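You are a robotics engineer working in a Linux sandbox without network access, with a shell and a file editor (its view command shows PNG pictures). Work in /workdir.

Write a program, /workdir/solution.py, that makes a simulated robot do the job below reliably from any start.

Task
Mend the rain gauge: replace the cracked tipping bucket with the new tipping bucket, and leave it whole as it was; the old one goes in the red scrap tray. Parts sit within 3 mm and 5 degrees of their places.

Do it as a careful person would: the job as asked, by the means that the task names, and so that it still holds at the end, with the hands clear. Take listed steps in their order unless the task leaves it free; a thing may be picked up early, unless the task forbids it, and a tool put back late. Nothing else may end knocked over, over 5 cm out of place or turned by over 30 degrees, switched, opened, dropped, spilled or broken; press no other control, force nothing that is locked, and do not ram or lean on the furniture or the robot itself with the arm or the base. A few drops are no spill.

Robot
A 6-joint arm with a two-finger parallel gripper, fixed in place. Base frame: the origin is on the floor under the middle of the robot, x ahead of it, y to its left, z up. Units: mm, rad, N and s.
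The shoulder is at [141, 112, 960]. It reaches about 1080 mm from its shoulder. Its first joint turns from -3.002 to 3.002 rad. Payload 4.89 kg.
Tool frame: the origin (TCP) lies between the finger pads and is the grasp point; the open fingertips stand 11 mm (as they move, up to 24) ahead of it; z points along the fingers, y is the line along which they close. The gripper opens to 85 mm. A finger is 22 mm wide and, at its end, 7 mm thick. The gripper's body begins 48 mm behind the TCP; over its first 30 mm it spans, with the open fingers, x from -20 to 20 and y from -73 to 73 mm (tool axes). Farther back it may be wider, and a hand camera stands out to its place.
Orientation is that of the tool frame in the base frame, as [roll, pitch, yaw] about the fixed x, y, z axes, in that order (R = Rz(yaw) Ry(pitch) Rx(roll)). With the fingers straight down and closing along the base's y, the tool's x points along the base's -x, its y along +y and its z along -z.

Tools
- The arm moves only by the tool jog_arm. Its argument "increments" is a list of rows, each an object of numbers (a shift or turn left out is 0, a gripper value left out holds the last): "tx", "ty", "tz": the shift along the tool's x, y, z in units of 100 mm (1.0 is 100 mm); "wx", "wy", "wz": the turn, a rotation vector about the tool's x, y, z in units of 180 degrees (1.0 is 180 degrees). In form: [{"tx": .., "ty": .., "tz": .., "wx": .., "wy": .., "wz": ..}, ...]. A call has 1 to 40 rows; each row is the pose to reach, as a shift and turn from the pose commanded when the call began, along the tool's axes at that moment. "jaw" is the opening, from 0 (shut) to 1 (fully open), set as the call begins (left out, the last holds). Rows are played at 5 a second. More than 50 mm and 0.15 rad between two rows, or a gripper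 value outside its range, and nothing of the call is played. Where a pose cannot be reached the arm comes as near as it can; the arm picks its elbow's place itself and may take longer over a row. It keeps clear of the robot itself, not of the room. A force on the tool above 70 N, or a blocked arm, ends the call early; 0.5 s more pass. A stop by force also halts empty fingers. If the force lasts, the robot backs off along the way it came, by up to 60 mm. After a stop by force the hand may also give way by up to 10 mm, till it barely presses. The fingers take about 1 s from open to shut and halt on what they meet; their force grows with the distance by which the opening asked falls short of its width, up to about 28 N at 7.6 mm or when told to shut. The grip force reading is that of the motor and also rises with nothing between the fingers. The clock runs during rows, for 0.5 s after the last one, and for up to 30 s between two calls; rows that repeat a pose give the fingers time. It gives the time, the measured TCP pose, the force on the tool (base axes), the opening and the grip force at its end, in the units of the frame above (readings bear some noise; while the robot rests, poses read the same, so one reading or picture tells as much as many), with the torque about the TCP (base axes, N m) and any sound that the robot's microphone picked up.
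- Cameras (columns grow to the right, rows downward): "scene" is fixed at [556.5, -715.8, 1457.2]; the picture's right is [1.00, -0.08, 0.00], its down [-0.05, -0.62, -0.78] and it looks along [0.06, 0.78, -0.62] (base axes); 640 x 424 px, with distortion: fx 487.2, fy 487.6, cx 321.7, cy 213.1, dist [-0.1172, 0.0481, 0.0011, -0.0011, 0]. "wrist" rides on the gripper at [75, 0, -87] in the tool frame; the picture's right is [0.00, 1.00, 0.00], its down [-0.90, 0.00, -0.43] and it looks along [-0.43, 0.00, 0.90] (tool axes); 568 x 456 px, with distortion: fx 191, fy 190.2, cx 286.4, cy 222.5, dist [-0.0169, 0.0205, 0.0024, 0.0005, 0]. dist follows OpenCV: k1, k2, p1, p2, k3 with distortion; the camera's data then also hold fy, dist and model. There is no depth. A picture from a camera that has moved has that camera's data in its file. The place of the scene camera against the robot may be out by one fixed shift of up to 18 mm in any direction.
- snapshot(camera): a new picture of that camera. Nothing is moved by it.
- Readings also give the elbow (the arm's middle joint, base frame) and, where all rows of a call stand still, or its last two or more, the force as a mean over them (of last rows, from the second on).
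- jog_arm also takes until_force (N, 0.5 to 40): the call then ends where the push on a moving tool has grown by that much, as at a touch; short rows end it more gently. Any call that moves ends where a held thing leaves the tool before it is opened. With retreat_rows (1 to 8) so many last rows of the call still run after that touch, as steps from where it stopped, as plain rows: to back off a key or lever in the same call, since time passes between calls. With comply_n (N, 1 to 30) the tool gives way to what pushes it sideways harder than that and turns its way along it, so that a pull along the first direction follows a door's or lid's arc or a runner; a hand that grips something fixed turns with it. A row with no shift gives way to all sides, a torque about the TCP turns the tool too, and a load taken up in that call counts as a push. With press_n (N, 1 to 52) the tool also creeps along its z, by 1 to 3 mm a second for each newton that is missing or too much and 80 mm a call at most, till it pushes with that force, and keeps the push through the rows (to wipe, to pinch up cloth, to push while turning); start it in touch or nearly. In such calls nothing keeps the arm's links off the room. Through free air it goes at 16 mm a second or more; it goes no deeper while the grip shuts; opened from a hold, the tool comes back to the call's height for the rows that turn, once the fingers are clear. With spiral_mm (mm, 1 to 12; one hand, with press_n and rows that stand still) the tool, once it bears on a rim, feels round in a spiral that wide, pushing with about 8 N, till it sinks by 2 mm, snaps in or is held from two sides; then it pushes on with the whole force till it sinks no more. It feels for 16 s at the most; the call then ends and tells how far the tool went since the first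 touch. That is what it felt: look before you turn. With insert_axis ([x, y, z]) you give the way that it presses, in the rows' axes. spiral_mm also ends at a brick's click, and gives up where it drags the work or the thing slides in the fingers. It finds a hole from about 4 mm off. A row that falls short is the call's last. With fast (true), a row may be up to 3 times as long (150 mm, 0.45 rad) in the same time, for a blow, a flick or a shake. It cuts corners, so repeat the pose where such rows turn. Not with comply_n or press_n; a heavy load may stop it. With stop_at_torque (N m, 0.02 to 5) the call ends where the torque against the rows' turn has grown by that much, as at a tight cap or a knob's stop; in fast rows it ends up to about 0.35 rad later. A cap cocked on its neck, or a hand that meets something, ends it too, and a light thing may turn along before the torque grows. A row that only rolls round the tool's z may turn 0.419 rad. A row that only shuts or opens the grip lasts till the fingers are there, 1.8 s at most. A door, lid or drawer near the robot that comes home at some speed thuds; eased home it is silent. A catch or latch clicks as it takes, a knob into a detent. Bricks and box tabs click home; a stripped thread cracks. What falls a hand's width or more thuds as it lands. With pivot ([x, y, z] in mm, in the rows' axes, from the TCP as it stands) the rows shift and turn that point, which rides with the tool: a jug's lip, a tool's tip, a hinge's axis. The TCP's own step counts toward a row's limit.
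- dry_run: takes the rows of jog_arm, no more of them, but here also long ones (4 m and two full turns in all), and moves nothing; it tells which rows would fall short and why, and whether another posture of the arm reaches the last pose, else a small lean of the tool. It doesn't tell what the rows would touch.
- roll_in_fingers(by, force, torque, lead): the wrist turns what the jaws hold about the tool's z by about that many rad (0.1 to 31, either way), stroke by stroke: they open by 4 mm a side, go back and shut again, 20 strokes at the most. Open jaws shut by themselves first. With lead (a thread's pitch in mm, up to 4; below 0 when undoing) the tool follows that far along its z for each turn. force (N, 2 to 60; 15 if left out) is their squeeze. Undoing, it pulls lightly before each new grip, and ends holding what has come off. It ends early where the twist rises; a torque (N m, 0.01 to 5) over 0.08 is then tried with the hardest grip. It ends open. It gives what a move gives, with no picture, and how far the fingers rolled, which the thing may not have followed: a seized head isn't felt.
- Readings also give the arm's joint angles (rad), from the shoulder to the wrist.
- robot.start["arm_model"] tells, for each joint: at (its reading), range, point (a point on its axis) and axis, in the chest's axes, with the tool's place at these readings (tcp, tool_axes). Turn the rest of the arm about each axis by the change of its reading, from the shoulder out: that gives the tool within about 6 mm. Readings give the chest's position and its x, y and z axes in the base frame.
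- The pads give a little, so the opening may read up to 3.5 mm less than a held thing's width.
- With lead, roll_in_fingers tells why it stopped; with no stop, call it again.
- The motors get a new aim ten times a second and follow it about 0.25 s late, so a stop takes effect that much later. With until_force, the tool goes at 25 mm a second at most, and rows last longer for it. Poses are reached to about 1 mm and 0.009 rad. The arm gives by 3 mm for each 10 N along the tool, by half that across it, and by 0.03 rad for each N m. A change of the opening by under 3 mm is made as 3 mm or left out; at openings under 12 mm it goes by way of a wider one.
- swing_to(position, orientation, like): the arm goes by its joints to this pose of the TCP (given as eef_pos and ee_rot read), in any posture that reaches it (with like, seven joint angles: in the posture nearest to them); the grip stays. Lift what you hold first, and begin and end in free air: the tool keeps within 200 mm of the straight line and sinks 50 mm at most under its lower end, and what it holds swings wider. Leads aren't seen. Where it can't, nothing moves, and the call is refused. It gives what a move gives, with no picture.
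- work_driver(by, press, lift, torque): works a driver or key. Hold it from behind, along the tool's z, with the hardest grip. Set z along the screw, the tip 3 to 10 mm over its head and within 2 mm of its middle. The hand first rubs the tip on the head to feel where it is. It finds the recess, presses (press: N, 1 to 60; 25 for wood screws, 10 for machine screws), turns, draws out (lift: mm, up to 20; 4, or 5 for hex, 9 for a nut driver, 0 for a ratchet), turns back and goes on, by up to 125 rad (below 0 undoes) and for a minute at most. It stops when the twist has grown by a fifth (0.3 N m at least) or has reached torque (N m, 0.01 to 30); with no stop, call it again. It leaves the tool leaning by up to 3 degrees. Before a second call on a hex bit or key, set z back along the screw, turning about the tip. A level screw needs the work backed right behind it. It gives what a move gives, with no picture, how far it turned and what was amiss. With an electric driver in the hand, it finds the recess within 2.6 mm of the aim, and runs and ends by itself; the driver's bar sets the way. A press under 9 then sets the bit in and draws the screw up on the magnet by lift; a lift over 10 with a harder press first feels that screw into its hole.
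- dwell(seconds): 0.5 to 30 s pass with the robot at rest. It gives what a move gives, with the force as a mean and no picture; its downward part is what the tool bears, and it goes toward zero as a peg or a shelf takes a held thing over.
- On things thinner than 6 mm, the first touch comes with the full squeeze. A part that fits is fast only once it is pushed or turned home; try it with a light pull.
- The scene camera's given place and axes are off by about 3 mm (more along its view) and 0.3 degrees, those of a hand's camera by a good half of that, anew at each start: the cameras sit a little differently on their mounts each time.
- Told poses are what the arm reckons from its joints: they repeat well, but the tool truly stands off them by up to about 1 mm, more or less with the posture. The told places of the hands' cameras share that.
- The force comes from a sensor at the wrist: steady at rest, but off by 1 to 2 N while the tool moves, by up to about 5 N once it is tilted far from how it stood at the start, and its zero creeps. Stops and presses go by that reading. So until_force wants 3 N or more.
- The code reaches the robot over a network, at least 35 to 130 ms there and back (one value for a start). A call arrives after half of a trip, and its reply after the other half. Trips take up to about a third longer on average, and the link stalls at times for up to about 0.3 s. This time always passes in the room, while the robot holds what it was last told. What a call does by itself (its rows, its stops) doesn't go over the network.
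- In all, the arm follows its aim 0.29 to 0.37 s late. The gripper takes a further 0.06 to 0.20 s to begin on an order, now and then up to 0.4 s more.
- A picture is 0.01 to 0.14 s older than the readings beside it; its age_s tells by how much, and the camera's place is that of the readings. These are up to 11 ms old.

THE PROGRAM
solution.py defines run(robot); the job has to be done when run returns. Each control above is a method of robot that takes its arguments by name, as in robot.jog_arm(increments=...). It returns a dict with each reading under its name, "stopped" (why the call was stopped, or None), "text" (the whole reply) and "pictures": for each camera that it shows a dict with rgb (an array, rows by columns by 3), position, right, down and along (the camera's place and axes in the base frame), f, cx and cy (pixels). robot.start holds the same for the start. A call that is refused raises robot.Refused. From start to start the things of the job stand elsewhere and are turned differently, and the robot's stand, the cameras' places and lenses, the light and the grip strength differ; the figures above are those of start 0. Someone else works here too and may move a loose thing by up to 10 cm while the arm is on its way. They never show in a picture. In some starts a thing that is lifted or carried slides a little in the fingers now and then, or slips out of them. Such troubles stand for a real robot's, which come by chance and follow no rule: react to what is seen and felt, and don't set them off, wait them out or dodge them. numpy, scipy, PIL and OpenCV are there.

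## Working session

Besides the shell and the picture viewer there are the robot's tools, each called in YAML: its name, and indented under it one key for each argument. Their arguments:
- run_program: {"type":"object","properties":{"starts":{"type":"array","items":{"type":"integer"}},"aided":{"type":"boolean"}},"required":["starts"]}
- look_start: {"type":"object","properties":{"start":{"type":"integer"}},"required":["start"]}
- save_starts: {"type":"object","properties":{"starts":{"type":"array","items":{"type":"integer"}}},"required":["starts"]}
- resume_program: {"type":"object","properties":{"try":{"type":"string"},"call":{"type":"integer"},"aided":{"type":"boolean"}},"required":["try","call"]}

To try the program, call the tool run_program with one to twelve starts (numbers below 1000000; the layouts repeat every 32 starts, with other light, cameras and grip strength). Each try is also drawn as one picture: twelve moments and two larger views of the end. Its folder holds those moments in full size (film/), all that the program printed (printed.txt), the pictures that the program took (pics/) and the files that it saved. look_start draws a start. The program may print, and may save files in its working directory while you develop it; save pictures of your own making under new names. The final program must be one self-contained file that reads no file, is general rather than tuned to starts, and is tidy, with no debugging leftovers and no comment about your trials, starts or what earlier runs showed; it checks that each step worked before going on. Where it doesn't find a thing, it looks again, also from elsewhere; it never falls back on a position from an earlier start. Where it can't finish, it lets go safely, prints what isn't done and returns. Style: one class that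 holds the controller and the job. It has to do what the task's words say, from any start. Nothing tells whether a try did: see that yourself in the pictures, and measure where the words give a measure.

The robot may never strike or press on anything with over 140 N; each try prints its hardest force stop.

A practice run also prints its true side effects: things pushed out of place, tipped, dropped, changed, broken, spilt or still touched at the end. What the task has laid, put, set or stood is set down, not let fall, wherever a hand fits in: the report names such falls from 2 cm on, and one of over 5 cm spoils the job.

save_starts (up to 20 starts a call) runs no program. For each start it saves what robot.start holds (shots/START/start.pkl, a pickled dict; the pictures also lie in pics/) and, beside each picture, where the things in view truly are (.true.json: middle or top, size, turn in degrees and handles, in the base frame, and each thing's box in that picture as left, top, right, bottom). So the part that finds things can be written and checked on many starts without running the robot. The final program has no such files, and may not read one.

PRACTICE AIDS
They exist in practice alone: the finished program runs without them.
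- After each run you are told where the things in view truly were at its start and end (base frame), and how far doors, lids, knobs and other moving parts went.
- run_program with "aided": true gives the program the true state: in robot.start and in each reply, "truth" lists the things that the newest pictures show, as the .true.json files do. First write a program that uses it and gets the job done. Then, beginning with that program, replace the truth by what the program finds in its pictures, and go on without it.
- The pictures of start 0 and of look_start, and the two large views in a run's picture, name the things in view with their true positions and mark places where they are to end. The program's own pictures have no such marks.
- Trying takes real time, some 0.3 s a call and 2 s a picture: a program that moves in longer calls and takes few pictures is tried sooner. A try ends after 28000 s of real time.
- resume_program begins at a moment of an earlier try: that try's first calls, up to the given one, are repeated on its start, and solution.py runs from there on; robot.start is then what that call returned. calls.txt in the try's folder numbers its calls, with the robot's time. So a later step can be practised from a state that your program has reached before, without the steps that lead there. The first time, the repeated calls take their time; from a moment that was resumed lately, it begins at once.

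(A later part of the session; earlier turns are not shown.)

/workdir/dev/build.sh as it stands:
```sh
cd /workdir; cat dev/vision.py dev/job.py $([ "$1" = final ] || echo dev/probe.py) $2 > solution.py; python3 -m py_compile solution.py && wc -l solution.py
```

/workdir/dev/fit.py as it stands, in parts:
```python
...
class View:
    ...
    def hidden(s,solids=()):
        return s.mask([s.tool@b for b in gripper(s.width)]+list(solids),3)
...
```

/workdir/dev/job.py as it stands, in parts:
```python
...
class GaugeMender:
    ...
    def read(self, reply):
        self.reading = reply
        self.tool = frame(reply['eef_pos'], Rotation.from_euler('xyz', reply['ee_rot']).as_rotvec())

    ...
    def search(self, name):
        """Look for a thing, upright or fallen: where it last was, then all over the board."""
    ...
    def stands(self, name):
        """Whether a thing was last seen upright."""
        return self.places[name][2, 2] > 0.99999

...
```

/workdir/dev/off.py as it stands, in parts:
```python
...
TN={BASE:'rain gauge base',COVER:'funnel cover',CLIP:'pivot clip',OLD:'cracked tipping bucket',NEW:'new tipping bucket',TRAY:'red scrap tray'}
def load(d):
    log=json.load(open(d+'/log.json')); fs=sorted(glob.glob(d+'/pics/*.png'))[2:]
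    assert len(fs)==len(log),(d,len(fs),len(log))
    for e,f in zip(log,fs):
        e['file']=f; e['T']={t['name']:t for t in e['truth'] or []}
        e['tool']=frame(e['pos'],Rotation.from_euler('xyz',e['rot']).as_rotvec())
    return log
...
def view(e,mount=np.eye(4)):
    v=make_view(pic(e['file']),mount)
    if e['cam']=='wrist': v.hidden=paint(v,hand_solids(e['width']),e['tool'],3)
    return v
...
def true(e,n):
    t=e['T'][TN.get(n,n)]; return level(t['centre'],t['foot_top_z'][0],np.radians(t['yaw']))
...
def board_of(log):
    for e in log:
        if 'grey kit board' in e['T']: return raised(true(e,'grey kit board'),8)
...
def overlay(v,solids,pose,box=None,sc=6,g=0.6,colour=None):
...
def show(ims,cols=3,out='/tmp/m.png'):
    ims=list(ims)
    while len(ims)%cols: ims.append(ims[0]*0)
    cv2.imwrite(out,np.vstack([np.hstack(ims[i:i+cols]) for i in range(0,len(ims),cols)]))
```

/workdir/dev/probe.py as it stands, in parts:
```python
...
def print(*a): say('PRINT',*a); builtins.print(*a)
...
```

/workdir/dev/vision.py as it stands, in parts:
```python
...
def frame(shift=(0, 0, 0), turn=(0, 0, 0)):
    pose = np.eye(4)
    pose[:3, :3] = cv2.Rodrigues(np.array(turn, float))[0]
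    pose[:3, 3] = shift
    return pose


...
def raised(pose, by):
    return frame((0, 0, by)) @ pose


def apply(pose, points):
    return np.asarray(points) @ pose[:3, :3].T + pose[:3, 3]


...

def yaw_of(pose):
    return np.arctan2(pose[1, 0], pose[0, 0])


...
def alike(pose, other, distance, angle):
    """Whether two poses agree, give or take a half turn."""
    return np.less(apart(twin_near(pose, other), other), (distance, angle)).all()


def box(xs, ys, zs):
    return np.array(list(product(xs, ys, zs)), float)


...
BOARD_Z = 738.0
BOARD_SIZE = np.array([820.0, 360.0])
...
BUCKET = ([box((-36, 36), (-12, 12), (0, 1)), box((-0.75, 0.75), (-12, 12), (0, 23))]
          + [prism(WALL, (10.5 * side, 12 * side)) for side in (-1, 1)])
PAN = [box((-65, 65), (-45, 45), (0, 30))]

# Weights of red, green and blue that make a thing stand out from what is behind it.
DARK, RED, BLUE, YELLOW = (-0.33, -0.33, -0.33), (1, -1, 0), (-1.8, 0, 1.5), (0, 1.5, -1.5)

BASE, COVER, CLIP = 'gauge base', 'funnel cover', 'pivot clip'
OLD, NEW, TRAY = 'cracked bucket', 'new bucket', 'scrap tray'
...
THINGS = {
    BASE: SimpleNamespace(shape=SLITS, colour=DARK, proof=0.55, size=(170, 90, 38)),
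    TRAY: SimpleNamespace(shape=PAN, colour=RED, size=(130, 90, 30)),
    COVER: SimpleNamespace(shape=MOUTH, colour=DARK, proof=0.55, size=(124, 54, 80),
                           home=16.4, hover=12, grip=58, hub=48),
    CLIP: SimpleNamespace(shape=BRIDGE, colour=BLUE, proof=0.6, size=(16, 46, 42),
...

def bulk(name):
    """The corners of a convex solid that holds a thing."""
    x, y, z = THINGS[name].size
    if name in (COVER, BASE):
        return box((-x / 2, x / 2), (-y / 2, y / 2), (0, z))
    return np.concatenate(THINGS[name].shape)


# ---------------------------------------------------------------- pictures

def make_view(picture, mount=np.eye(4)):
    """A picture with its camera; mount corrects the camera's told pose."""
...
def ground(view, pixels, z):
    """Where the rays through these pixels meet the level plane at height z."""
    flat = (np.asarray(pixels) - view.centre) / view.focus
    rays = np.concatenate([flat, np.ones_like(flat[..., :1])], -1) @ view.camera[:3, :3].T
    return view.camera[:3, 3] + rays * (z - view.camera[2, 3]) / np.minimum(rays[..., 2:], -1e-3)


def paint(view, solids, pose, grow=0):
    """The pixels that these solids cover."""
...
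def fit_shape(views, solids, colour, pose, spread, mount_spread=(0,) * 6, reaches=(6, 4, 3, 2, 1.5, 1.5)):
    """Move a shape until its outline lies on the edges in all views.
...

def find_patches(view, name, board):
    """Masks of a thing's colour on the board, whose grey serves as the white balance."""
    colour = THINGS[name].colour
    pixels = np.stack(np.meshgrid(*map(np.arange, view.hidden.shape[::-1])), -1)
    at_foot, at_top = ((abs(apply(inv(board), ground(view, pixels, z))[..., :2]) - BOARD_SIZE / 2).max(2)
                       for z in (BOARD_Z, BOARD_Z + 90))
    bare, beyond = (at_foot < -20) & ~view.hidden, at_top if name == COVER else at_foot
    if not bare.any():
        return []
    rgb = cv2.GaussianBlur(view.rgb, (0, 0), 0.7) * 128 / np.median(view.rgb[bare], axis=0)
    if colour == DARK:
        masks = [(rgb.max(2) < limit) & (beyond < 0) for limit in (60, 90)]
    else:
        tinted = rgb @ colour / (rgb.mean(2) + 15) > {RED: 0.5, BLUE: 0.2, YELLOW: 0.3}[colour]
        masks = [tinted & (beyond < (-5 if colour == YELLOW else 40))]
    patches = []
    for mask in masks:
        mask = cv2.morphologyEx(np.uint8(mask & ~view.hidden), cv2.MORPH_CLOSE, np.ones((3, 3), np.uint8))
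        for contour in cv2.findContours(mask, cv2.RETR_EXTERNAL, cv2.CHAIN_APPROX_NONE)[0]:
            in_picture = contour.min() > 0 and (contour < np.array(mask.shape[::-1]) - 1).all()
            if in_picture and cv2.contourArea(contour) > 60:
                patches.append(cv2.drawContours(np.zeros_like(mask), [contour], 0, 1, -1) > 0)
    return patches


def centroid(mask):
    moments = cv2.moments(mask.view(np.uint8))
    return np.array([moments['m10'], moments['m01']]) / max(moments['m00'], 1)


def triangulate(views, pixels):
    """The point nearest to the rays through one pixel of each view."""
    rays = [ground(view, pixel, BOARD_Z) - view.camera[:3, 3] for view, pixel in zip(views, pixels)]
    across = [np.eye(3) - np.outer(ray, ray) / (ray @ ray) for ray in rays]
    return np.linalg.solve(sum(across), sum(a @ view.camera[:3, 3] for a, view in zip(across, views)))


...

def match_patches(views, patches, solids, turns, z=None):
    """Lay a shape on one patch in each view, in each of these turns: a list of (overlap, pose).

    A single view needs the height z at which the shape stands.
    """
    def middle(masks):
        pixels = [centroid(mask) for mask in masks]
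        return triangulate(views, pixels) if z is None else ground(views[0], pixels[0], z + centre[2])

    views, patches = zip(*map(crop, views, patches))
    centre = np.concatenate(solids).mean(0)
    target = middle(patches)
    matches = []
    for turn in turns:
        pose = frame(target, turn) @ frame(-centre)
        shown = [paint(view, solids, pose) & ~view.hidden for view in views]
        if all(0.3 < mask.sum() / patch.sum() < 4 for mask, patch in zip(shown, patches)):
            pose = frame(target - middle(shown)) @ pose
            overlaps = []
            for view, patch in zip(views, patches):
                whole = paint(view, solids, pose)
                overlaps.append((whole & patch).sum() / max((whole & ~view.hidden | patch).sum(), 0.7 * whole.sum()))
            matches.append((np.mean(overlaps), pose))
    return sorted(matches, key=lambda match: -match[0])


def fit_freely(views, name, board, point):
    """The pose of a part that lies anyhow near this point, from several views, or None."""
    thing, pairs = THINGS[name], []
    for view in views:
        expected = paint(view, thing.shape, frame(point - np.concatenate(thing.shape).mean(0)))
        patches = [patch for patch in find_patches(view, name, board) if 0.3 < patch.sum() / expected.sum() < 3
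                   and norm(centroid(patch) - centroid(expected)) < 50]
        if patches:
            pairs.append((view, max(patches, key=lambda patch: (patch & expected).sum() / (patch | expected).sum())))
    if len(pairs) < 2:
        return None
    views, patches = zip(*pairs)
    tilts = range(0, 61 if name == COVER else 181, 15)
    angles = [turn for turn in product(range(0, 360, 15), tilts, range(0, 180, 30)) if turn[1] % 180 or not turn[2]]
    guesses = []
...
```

View /tmp/m.png

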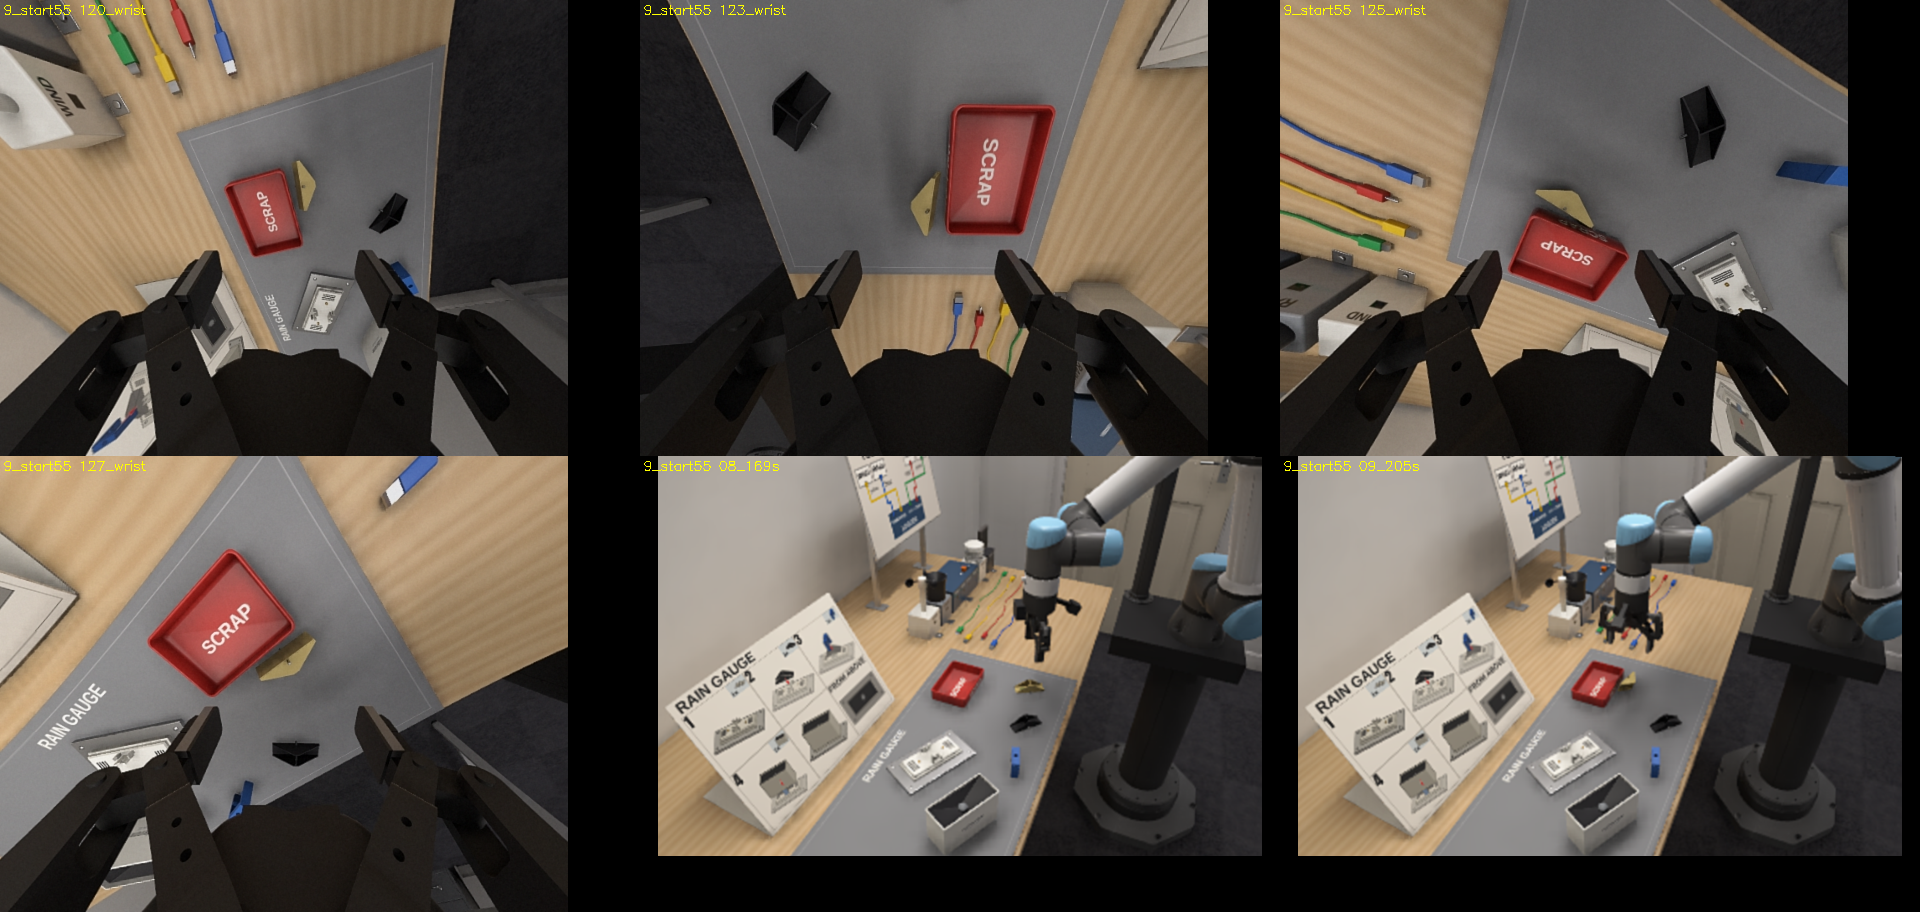

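```bash
cd /workdir && cp dev/job.py dev/job_v2.py && cp dev/vision.py dev/vision_v2.py && python3 - <<'E'
import re
p='dev/vision.py'; s=open(p).read()
def rep(a,b):
    global s
    assert s.count(a)==1,(s.count(a),a)
    s=s.replace(a,b)
rep('''def yaw_of(pose):
    return np.arctan2(pose[1, 0], pose[0, 0])
''','''def lean_of(axis):
    """The least turn that takes a plumb line to this unit vector's line."""
    x, y, z = axis * np.copysign(1, axis[2])
    return np.array([-y, x, 0]) / np.sinc(np.arccos(min(z, 1)) / np.pi)


def yaw_of(pose):
    x, y = (frame(turn=-lean_of(pose[:3, 2])) @ pose)[:2, 0]
    return np.arctan2(y, x)
''')
rep('''def box(xs, ys, zs):''','''def laid(pose, corners, z):
    """A solid's pose, tipped onto the side that faces down most and set on a floor at height z."""
    middle = apply(pose, corners.mean(0))
    pose = frame(middle, -lean_of(pose[:3, abs(pose[2, :3]).argmax()])) @ frame(-middle) @ pose
    return raised(pose, z - apply(pose, corners)[:, 2].min())


def box(xs, ys, zs):''')
rep('''PAN = [box((-65, 65), (-45, 45), (0, 30))]
''','''PAN = [box((-65, 65), (-45, 45), (0, 30))]
PLATE = [box((-85, 85), (-45, 45), (0, 15))]
''')
rep('''DARK, RED, BLUE, YELLOW = (-0.33, -0.33, -0.33), (1, -1, 0), (-1.8, 0, 1.5), (0, 1.5, -1.5)
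''','''DARK, LIGHT = (-0.33, -0.33, -0.33), (0.33, 0.33, 0.33)
RED, BLUE, YELLOW = (1, -1, 0), (-1.8, 0, 1.5), (0, 1.5, -1.5)
''')
rep('hover=12, grip=58, hub=48','hover=12, grip=58, hub=40')
rep('''

def bulk(name):''','''
# A cover that lies on its side, its end or its mouth is known by the bright face that it turns up;
# lie is the cover's pose under that face.
FACES = [SimpleNamespace(shape=[box((-x, x), (-y, y), (z,))], colour=LIGHT, proof=0.7,
                         lie=frame((0, 0, z / 2), turn) @ frame((0, 0, -40)))
         for x, y, z, turn in ((62, 40, 54, (np.pi / 2, 0, 0)), (40, 27, 124, (0, np.pi / 2, 0)),
                               (62, 27, 80, (np.pi, 0, 0)))]


def bulk(name):''')
rep('''    return np.concatenate(THINGS[name].shape)
''','''    return np.concatenate(THINGS[name].shape)


def centre_of(solids):
    return np.concatenate(solids).mean(0)
''')
i=s.index('def find_patches'); j=s.index('    patches = []\n',i)
s=s[:i]+'''def find_patches(view, thing, board):
    """Masks of a thing's colour on the board, whose grey serves as the white balance."""
    colour = thing.colour
    pixels = np.stack(np.meshgrid(*map(np.arange, view.hidden.shape[::-1])), -1)
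    off_board, beyond = ((abs(apply(inv(board), ground(view, pixels, z))[..., :2]) - BOARD_SIZE / 2).max(2)
                         for z in (BOARD_Z, BOARD_Z + thing.shape[0][0, 2] * (len(thing.shape) == 1)))
    bare = (off_board < -20) & ~view.hidden
    if not bare.any():
        return []
    rgb = cv2.GaussianBlur(view.rgb, (0, 0), 0.7) * 128 / np.median(view.rgb[bare], axis=0)
    if colour == DARK:
        masks = [(rgb.max(2) < limit) & (beyond < 0) for limit in (60, 90)]
    elif colour == LIGHT:
        masks = [(rgb.min(2) > limit) & (beyond < 20) for limit in (150, 175)]
    else:
        tinted = rgb @ colour / (rgb.mean(2) + 15) > {RED: 0.5, BLUE: 0.2, YELLOW: 0.3}[colour]
        masks = [tinted & (beyond < (-5 if colour == YELLOW else 40))]
'''+s[j:]
i=s.index('def match_patches')
s=s[:i]+'''def match_patches(views, patches, solids, turns, z=None):
    """Lay a shape on one patch in each view, in each of these turns: a list of (overlap, pose).

    A single view needs the height z at which the shape stands.
    """
    def middle(masks):
        pixels = [centroid(mask) for mask in masks]
        return triangulate(views, pixels) if z is None else ground(views[0], pixels[0], z + centre[2])

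    views, patches = zip(*map(crop, views, patches))
    centre = centre_of(solids)
    target = middle(patches)
    matches = []
    for turn in turns:
        pose = frame(target, turn) @ frame(-centre)
        for _ in range(5):
            wholes = [paint(view, solids, pose) for view in views]
            shown = [whole & ~view.hidden for whole, view in zip(wholes, views)]
            if not all(0.3 < mask.sum() / patch.sum() < 4 for mask, patch in zip(shown, patches)):
                break
            shift = target - middle(shown)
            pose = frame(shift) @ pose
            if norm(shift) < 1:
                break
        overlaps = [(mask & patch).sum() / max((mask | patch).sum(), 0.7 * whole.sum())
                    for whole, mask, patch in zip(wholes, shown, patches)]
        matches.append((np.mean(overlaps), pose))
    return sorted(matches, key=lambda match: -match[0])


def likely_patches(view, thing, board, point):
    """The patches that are of about a thing's size, each with its place; the nearest to a point first."""
    centre, found = centre_of(thing.shape), []
    for patch in find_patches(view, thing, board):
        place = ground(view, centroid(patch), BOARD_Z + centre[2] + 5)
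        ratio = patch.sum() / max(paint(view, thing.shape, frame(place - centre)).sum(), 1)
        if 0.3 < ratio < 3:
            found.append((norm(place[:2] - point[:2]) + 20 * abs(np.log(ratio)), patch, place))
    return [item[1:] for item in sorted(found, key=lambda item: item[0])]


def fit_freely(views, thing, board, point):
    """The fit of a thing that lies anyhow near this point, from several views, or None."""
    pairs = [(view, patch) for view in views for patch, place in likely_patches(view, thing, board, point)[:1]
             if norm(place[:2] - point[:2]) < 80]
    if len(pairs) < 2:
        return None
    views, patches = zip(*pairs)
    corners, centre = np.concatenate(thing.shape), centre_of(thing.shape)
    tilts = range(0, 181 if np.ptp(corners[:, 2]) else 61, 15)
    angles = [turn for turn in product(range(0, 360, 15), tilts, range(0, 180, 30)) if turn[1] % 180 or not turn[2]]
    turns, guesses = Rotation.from_euler('ZYZ', angles, degrees=True).as_rotvec(), []
    for overlap, pose in match_patches(views, patches, thing.shape, turns):
        if overlap > 0.4 and len(guesses) < 12 and not any(alike(pose, other, 99, 0.4) for other in guesses):
            guesses.append(pose)

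    def refine(guess, spread):
        axes = frame(apply(guess, centre))
        fit = fit_shape(views, [apply(inv(axes) @ guess, solid) for solid in thing.shape], thing.colour, axes,
                        spread, reaches=(8, 6, 4, 3, 2, 1.5, 1.5))
        fit.pose = fit.pose @ inv(axes) @ guess
        return fit

    best = max((refine(guess, (4, 4, 4, 0.2, 0.2, 0.2)) for guess in guesses), key=lambda fit: fit.support, default=None)
    if best is None or best.support < thing.proof - 0.1:
        return None
    # Most things lie flat on the board, and then that pose is the surer one.
    flat = laid(best.pose, corners, BOARD_Z + corners[:, 2].min())
    if alike(flat, best.pose, 10, 0.25):
        flat = refine(flat, (3, 3, 0, 0, 0, 0.1))
        if flat.support > best.support - 0.12:
            return flat
    return best
'''
open(p,'w').write(s)
E
cat > /tmp/t1.py <<'E'
from off import *
import re
def cal(d):
    m=re.search(r'MOUNT \[(.*?)\] \[(.*?)\]',open(d+'/trace.txt').read()); return frame(np.array(m[1].split(),float),np.array(m[2].split(),float)/1e3)
def desc(P): return f"{P[:3,3]} yaw {np.degrees(yaw_of(P)):.1f} tilt {np.degrees(np.arccos(np.clip(P[2,2],-1,1))):.1f}"
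if __name__=='__main__':
  import sys
  for d in sorted(glob.glob('runs/'+sys.argv[1]+'*')):
    log=load(d); M=cal(d); board=board_of(log); L=open(d+'/trace.txt').read().split('\n')
    for k,l in enumerate(L):
        m=re.match(r'\s*examine (\w+ \w+) \[(.*)\]',l)
        if not m: continue
        name=m[1]; pt=np.array(m[2].split(),float); idx=[]
        for l2 in L[k:]:
            if ' pic ' in l2: idx.append(int(l2.split()[-1]))
            if len(idx)==3: break
        if len(idx)<3: continue
        vs=[view(log[i],M) for i in idx]; T=[log[i]['T'].get(TN[name]) for i in idx]; T=[t for t in T if t]
        if not T: continue
        T=T[0]; t=time.time()
        for look in [THINGS[name]]+(FACES if name==COVER else []):
            if look.colour==LIGHT:
                B=[true(e,BASE) for e in log if TN[BASE] in e['T']][0]
                for v in vs: v.hidden|=paint(v,PLATE,B,2)
            f=fit_freely(vs,look,board,pt)
            P=f and f.pose@getattr(look,'lie',np.eye(4))
            print(d[5:],idx[0],name,f and f'{f.support:.2f} c={apply(P,(0,0,THINGS[name].size[2]/2))} {desc(P)}','| TRUE',T['centre'],T['yaw'],T['tilt'],f'{time.time()-t:.1f}s')
E
cp /tmp/t1.py dev/exam.py; (PYTHONPATH=$PYTHONPATH:dev python3 dev/exam.py 019_start4 > /tmp/a.txt 2>&1 & PYTHONPATH=$PYTHONPATH:dev python3 dev/exam.py 019_start5 > /tmp/b.txt 2>&1; wait); nproc; cat /tmp/a.txt /tmp/b.txt | awk '{k=$1; n[k]++; if(n[k]<=6) print}' | cut -c1-200
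```

```text
2
019_start44 13 pivot clip 1.00 c=[ 401.29 -625.85  761.  ] [ 402.6  -604.89  761.  ] yaw -3.6 tilt 90.0 | TRUE [401.0, -626.0, 761.0] 176.0 90 6.8s
019_start44 17 pivot clip 0.98 c=[ 403.95 -629.46  761.  ] [ 419.76 -615.63  761.  ] yaw -48.8 tilt 90.0 | TRUE [404.0, -629.0, 761.0] 131.0 90 5.0s
019_start44 21 pivot clip 0.94 c=[ 403.9 -628.9  759. ] [ 403.9 -628.9  738. ] yaw 131.3 tilt 0.0 | TRUE [404.0, -629.0, 759.0] 131.0 0 4.6s
019_start44 34 cracked bucket 0.94 c=[ 675.21 -598.68  751.46] [ 675.04 -598.29  739.97] yaw 5.6 tilt 2.1 | TRUE [675.0, -599.0, 749.0] -174.0 0 5.8s
019_start44 42 cracked bucket 0.92 c=[ 674.68 -598.48  751.15] [ 674.68 -598.48  739.65] yaw -174.4 tilt 0.0 | TRUE [674.0, -599.0, 749.0] -174.0 0 5.8s
019_start44 50 cracked bucket 0.91 c=[ 674.72 -598.68  752.04] [ 674.6  -598.05  740.56] yaw 6.1 tilt 3.2 | TRUE [675.0, -599.0, 749.0] -174.0 0 5.8s
019_start45 11 funnel cover None | TRUE [734.0, -490.0, 770.0] 176.0 96 0.4s
019_start45 11 funnel cover None | TRUE [734.0, -490.0, 770.0] 176.0 96 0.9s
019_start45 11 funnel cover None | TRUE [734.0, -490.0, 770.0] 176.0 96 1.3s
019_start45 11 funnel cover None | TRUE [734.0, -490.0, 770.0] 176.0 96 1.7s
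019_start45 17 funnel cover None | TRUE [734.0, -490.0, 770.0] 176.0 96 0.5s
019_start45 17 funnel cover None | TRUE [734.0, -490.0, 770.0] 176.0 96 0.9s
019_start46 18 cracked bucket 0.89 c=[342.58 433.89 752.8 ] [343.06 433.74 741.31] yaw -164.8 tilt 2.5 | TRUE [344.0, 434.0, 749.0] -165.0 0 5.7s
019_start46 22 cracked bucket 0.89 c=[343.41 434.49 752.65] [343.04 433.89 741.17] yaw 165.1 tilt 3.5 | TRUE [343.0, 434.0, 749.0] 165.0 0 4.3s
019_start46 26 cracked bucket 0.88 c=[343.31 434.   752.07] [343.34 433.7  740.57] yaw -15.0 tilt 1.5 | TRUE [344.0, 434.0, 749.0] 165.0 0 4.1s
019_start46 30 cracked bucket 0.90 c=[342.26 434.06 752.39] [342.26 434.05 740.89] yaw -14.9 tilt 0.1 | TRUE [343.0, 434.0, 749.0] 165.0 0 4.3s
019_start46 37 cracked bucket 0.61 c=[479.98 488.26 768.57] [479.68 483.94 757.92] yaw 79.2 tilt 22.1 | TRUE [480.0, 488.0, 766.0] -101.0 22 5.1s
019_start47 12 pivot clip 0.70 c=[ 720.97 -492.43  746.  ] [ 741.97 -492.04  746.  ] yaw -178.9 tilt 90.0 | TRUE [721.0, -492.0, 746.0] 86.0 90 6.1s
019_start47 16 pivot clip 0.83 c=[ 720.41 -474.03  748.4 ] [ 741.39 -473.39  747.87] yaw -173.7 tilt 88.6 | TRUE [721.0, -474.0, 746.0] 81.0 90 6.1s
019_start47 20 pivot clip 0.72 c=[ 735.39 -402.14  746.  ] [ 756.38 -402.65  746.  ] yaw -1.4 tilt 90.0 | TRUE [736.0, -402.0, 746.0] -18.0 90 6.0s
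019_start47 24 pivot clip 0.72 c=[ 745.87 -426.13  746.  ] [ 760.96 -411.52  746.  ] yaw 44.1 tilt 90.0 | TRUE [746.0, -426.0, 746.0] 44.0 90 6.0s
019_start48 9 funnel cover None | TRUE [333.0, 854.0, 778.0] -115.0 180 0.4s
019_start48 9 funnel cover None | TRUE [333.0, 854.0, 778.0] -115.0 180 3.0s
019_start48 9 funnel cover None | TRUE [333.0, 854.0, 778.0] -115.0 180 5.0s
019_start48 9 funnel cover 0.86 c=[332.66 854.62 778.  ] [332.66 854.62 818.  ] yaw 65.1 tilt 180.0 | TRUE [333.0, 854.0, 778.0] -115.0 180 7.0s
019_start48 26 cracked bucket 0.88 c=[378.   628.86 753.05] [377.61 628.48 741.56] yaw 104.9 tilt 2.7 | TRUE [378.0, 628.0, 749.0] -75.0 0 3.8s
019_start48 30 cracked bucket 0.94 c=[378.21 628.8  752.77] [378.39 628.78 741.28] yaw 135.5 tilt 0.9 | TRUE [378.0, 628.0, 749.0] -44.0 0 4.0s
019_start49 5 new bucket 0.93 c=[476.44 696.35 749.5 ] [476.44 696.35 738.  ] yaw 83.9 tilt 0.0 | TRUE [476.0, 696.0, 749.0] 84.0 0 6.6s
019_start49 22 cracked bucket 0.81 c=[304.82 369.28 752.43] [304.43 368.72 740.95] yaw 168.1 tilt 3.4 | TRUE [304.0, 369.0, 749.0] 168.0 0 6.5s
019_start49 26 cracked bucket 0.91 c=[334.2  384.36 752.86] [334.2  384.17 741.36] yaw 152.9 tilt 1.0 | TRUE [334.0, 384.0, 749.0] 153.0 0 6.6s
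019_start49 30 cracked bucket 0.85 c=[334.96 384.43 753.48] [334.76 384.59 741.98] yaw -27.1 tilt 1.3 | TRUE [334.0, 384.0, 749.0] 153.0 0 6.6s
019_start49 34 cracked bucket 0.84 c=[334.77 383.36 752.78] [334.35 383.33 741.29] yaw 152.5 tilt 2.1 | TRUE [334.0, 383.0, 749.0] 153.0 0 6.6s
019_start49 38 cracked bucket 0.87 c=[334.84 384.22 752.77] [334.55 384.38 741.27] yaw 152.3 tilt 1.7 | TRUE [334.0, 384.0, 749.0] 152.0 0 6.6s
019_start50 5 new bucket 0.94 c=[485.77 773.98 749.5 ] [485.77 773.98 738.  ] yaw -64.2 tilt 0.0 | TRUE [486.0, 774.0, 749.0] 116.0 0 4.0s
019_start50 22 cracked bucket 0.93 c=[506.71 660.04 751.66] [506.76 659.77 740.17] yaw -174.4 tilt 1.4 | TRUE [507.0, 660.0, 749.0] -174.0 0 4.9s
019_start50 30 cracked bucket 0.94 c=[507.07 660.33 751.29] [507.   660.2  739.79] yaw 5.9 tilt 0.7 | TRUE [507.0, 660.0, 749.0] -174.0 0 5.8s
019_start50 37 cracked bucket 0.57 c=[346.62 628.11 755.76] [346.44 628.35 744.26] yaw 153.2 tilt 1.5 | TRUE [347.0, 628.0, 753.0] 153.0 0 4.1s
019_start52 18 cracked bucket 0.92 c=[ 468.95 -351.17  752.27] [ 468.76 -351.13  740.77] yaw -103.0 tilt 0.9 | TRUE [469.0, -351.0, 749.0] 77.0 0 4.1s
019_start52 22 cracked bucket 0.92 c=[ 469.68 -396.22  751.6 ] [ 469.2  -396.07  740.11] yaw 62.0 tilt 2.5 | TRUE [470.0, -396.0, 749.0] 62.0 0 7.6s
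019_start52 29 cracked bucket 0.57 c=[ 700.52 -537.28  757.02] [ 700.   -537.55  745.54] yaw 106.9 tilt 2.9 | TRUE [701.0, -537.0, 753.0] 107.0 0 7.0s
019_start53 18 cracked bucket 0.93 c=[497.75 421.5  752.16] [497.64 421.12 740.67] yaw -165.0 tilt 2.0 | TRUE [498.0, 422.0, 749.0] -165.0 0 7.3s
019_start53 22 cracked bucket 0.97 c=[517.06 501.2  753.01] [516.98 500.81 741.52] yaw -162.3 tilt 2.0 | TRUE [518.0, 501.0, 749.0] -162.0 0 8.1s
019_start53 26 cracked bucket 0.93 c=[453.58 422.35 752.13] [453.52 421.88 740.64] yaw -162.1 tilt 2.3 | TRUE [454.0, 423.0, 749.0] -162.0 0 6.6s
019_start53 30 cracked bucket 0.81 c=[424.25 436.97 752.35] [423.64 436.48 740.88] yaw 152.7 tilt 3.9 | TRUE [425.0, 437.0, 749.0] 153.0 0 6.1s
019_start53 34 cracked bucket 0.77 c=[424.35 438.57 752.2 ] [423.88 437.84 740.73] yaw 152.7 tilt 4.3 | TRUE [425.0, 439.0, 749.0] 153.0 0 5.9s
019_start53 38 cracked bucket 0.88 c=[424.35 438.14 752.68] [423.76 437.37 741.22] yaw 152.4 tilt 4.8 | TRUE [425.0, 438.0, 749.0] 153.0 0 5.9s
019_start55 18 cracked bucket 0.81 c=[ 398.82 -374.09  749.5 ] [ 398.82 -374.09  738.  ] yaw 120.3 tilt 0.0 | TRUE [399.0, -374.0, 749.0] 120.0 0 8.1s
019_start55 25 cracked bucket 1.00 c=[ 433.07 -467.99  752.32] [ 431.5  -478.97  755.35] yaw -176.9 tilt 105.3 | TRUE [434.0, -468.0, 753.0] 175.0 107 6.9s
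```

```bash
cd /workdir && cat > /tmp/t2.py <<'E'
from exam import *
import vision
_f=vision.fit_shape
def fs(*a,**k):
    r=_f(*a,**k)
    if a[4][2]==0: print('   flat',round(r.support,2))
    return r
vision.fit_shape=fs
for s,idx,name in ((45,(7,8,9),COVER),(45,(8,9,10),COVER),(49,(22,23,24),OLD),(49,(30,31,32),OLD),(53,(34,35,36),OLD),(46,(18,19,20),OLD),(47,(16,17,18),CLIP)):
    d=f'runs/019_start{s}'; log=load(d); M=cal(d); board=board_of(log)
    vs=[view(log[i],M) for i in idx]; T=log[idx[0]]['T'][TN[name]]
    for look in [THINGS[name]]+(FACES if name==COVER else []):
        if look.colour==LIGHT:
            B=[true(e,BASE) for e in log if TN[BASE] in e['T']][0]
            for v in vs: v.hidden|=paint(v,PLATE,B,2)
        f=fit_freely(vs,look,board,np.array(T['centre']))
        P=f and f.pose@getattr(look,'lie',np.eye(4))
        print(s,name,f and f'{f.support:.2f} c={apply(P,(0,0,THINGS[name].size[2]/2))} {desc(P)}','| TRUE',T['centre'],T['yaw'],T['tilt'])
E
PYTHONPATH=$PYTHONPATH:dev python3 /tmp/t2.py
```

```text
45 funnel cover None | TRUE [734.0, -490.0, 770.0] 176.0 96
   flat 0.17
45 funnel cover 0.91 c=[ 732.76 -490.64  767.46] [ 734.94 -450.97  772.16] yaw -5.1 tilt 96.8 | TRUE [734.0, -490.0, 770.0] 176.0 96
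45 funnel cover None | TRUE [734.0, -490.0, 770.0] 176.0 96
45 funnel cover None | TRUE [734.0, -490.0, 770.0] 176.0 96
45 funnel cover None | TRUE [734.0, -490.0, 770.0] 176.0 96
   flat 0.41
45 funnel cover 0.94 c=[ 732.91 -491.1   768.15] [ 730.2  -530.83  764.29] yaw 175.7 tilt 84.5 | TRUE [734.0, -490.0, 770.0] 176.0 96
45 funnel cover None | TRUE [734.0, -490.0, 770.0] 176.0 96
45 funnel cover None | TRUE [734.0, -490.0, 770.0] 176.0 96
   flat 0.25
49 cracked bucket 0.81 c=[304.82 369.28 752.43] [304.43 368.72 740.95] yaw 168.1 tilt 3.4 | TRUE [304.0, 369.0, 749.0] 168.0 0
   flat 0.18
49 cracked bucket 0.85 c=[334.96 384.43 753.48] [334.76 384.59 741.98] yaw -27.1 tilt 1.3 | TRUE [334.0, 384.0, 749.0] 153.0 0
   flat 0.24
53 cracked bucket 0.77 c=[424.35 438.57 752.2 ] [423.88 437.84 740.73] yaw 152.7 tilt 4.3 | TRUE [425.0, 439.0, 749.0] 153.0 0
   flat 0.2
46 cracked bucket 0.89 c=[342.58 433.89 752.8 ] [343.06 433.74 741.31] yaw -164.8 tilt 2.5 | TRUE [344.0, 434.0, 749.0] -165.0 0
   flat 0.7
47 pivot clip 0.83 c=[ 720.41 -474.03  748.4 ] [ 741.39 -473.39  747.87] yaw -173.7 tilt 88.6 | TRUE [721.0, -474.0, 746.0] 81.0 90
```

```bash
cd /workdir && cat > /tmp/t2.py <<'E'
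from exam import *
ims=[]
for s,idx in ((49,(22,23,24)),(55,(18,19,20))):
    d=f'runs/019_start{s}'; log=load(d); M=cal(d)
    for i in idx:
        v=view(log[i],M); ims.append(overlay(v,BUCKET,true(log[i],OLD),colour=YELLOW,g=0.8))
show(ims)
E
PYTHONPATH=$PYTHONPATH:dev python3 /tmp/t2.py
```

```text
(no output)
```

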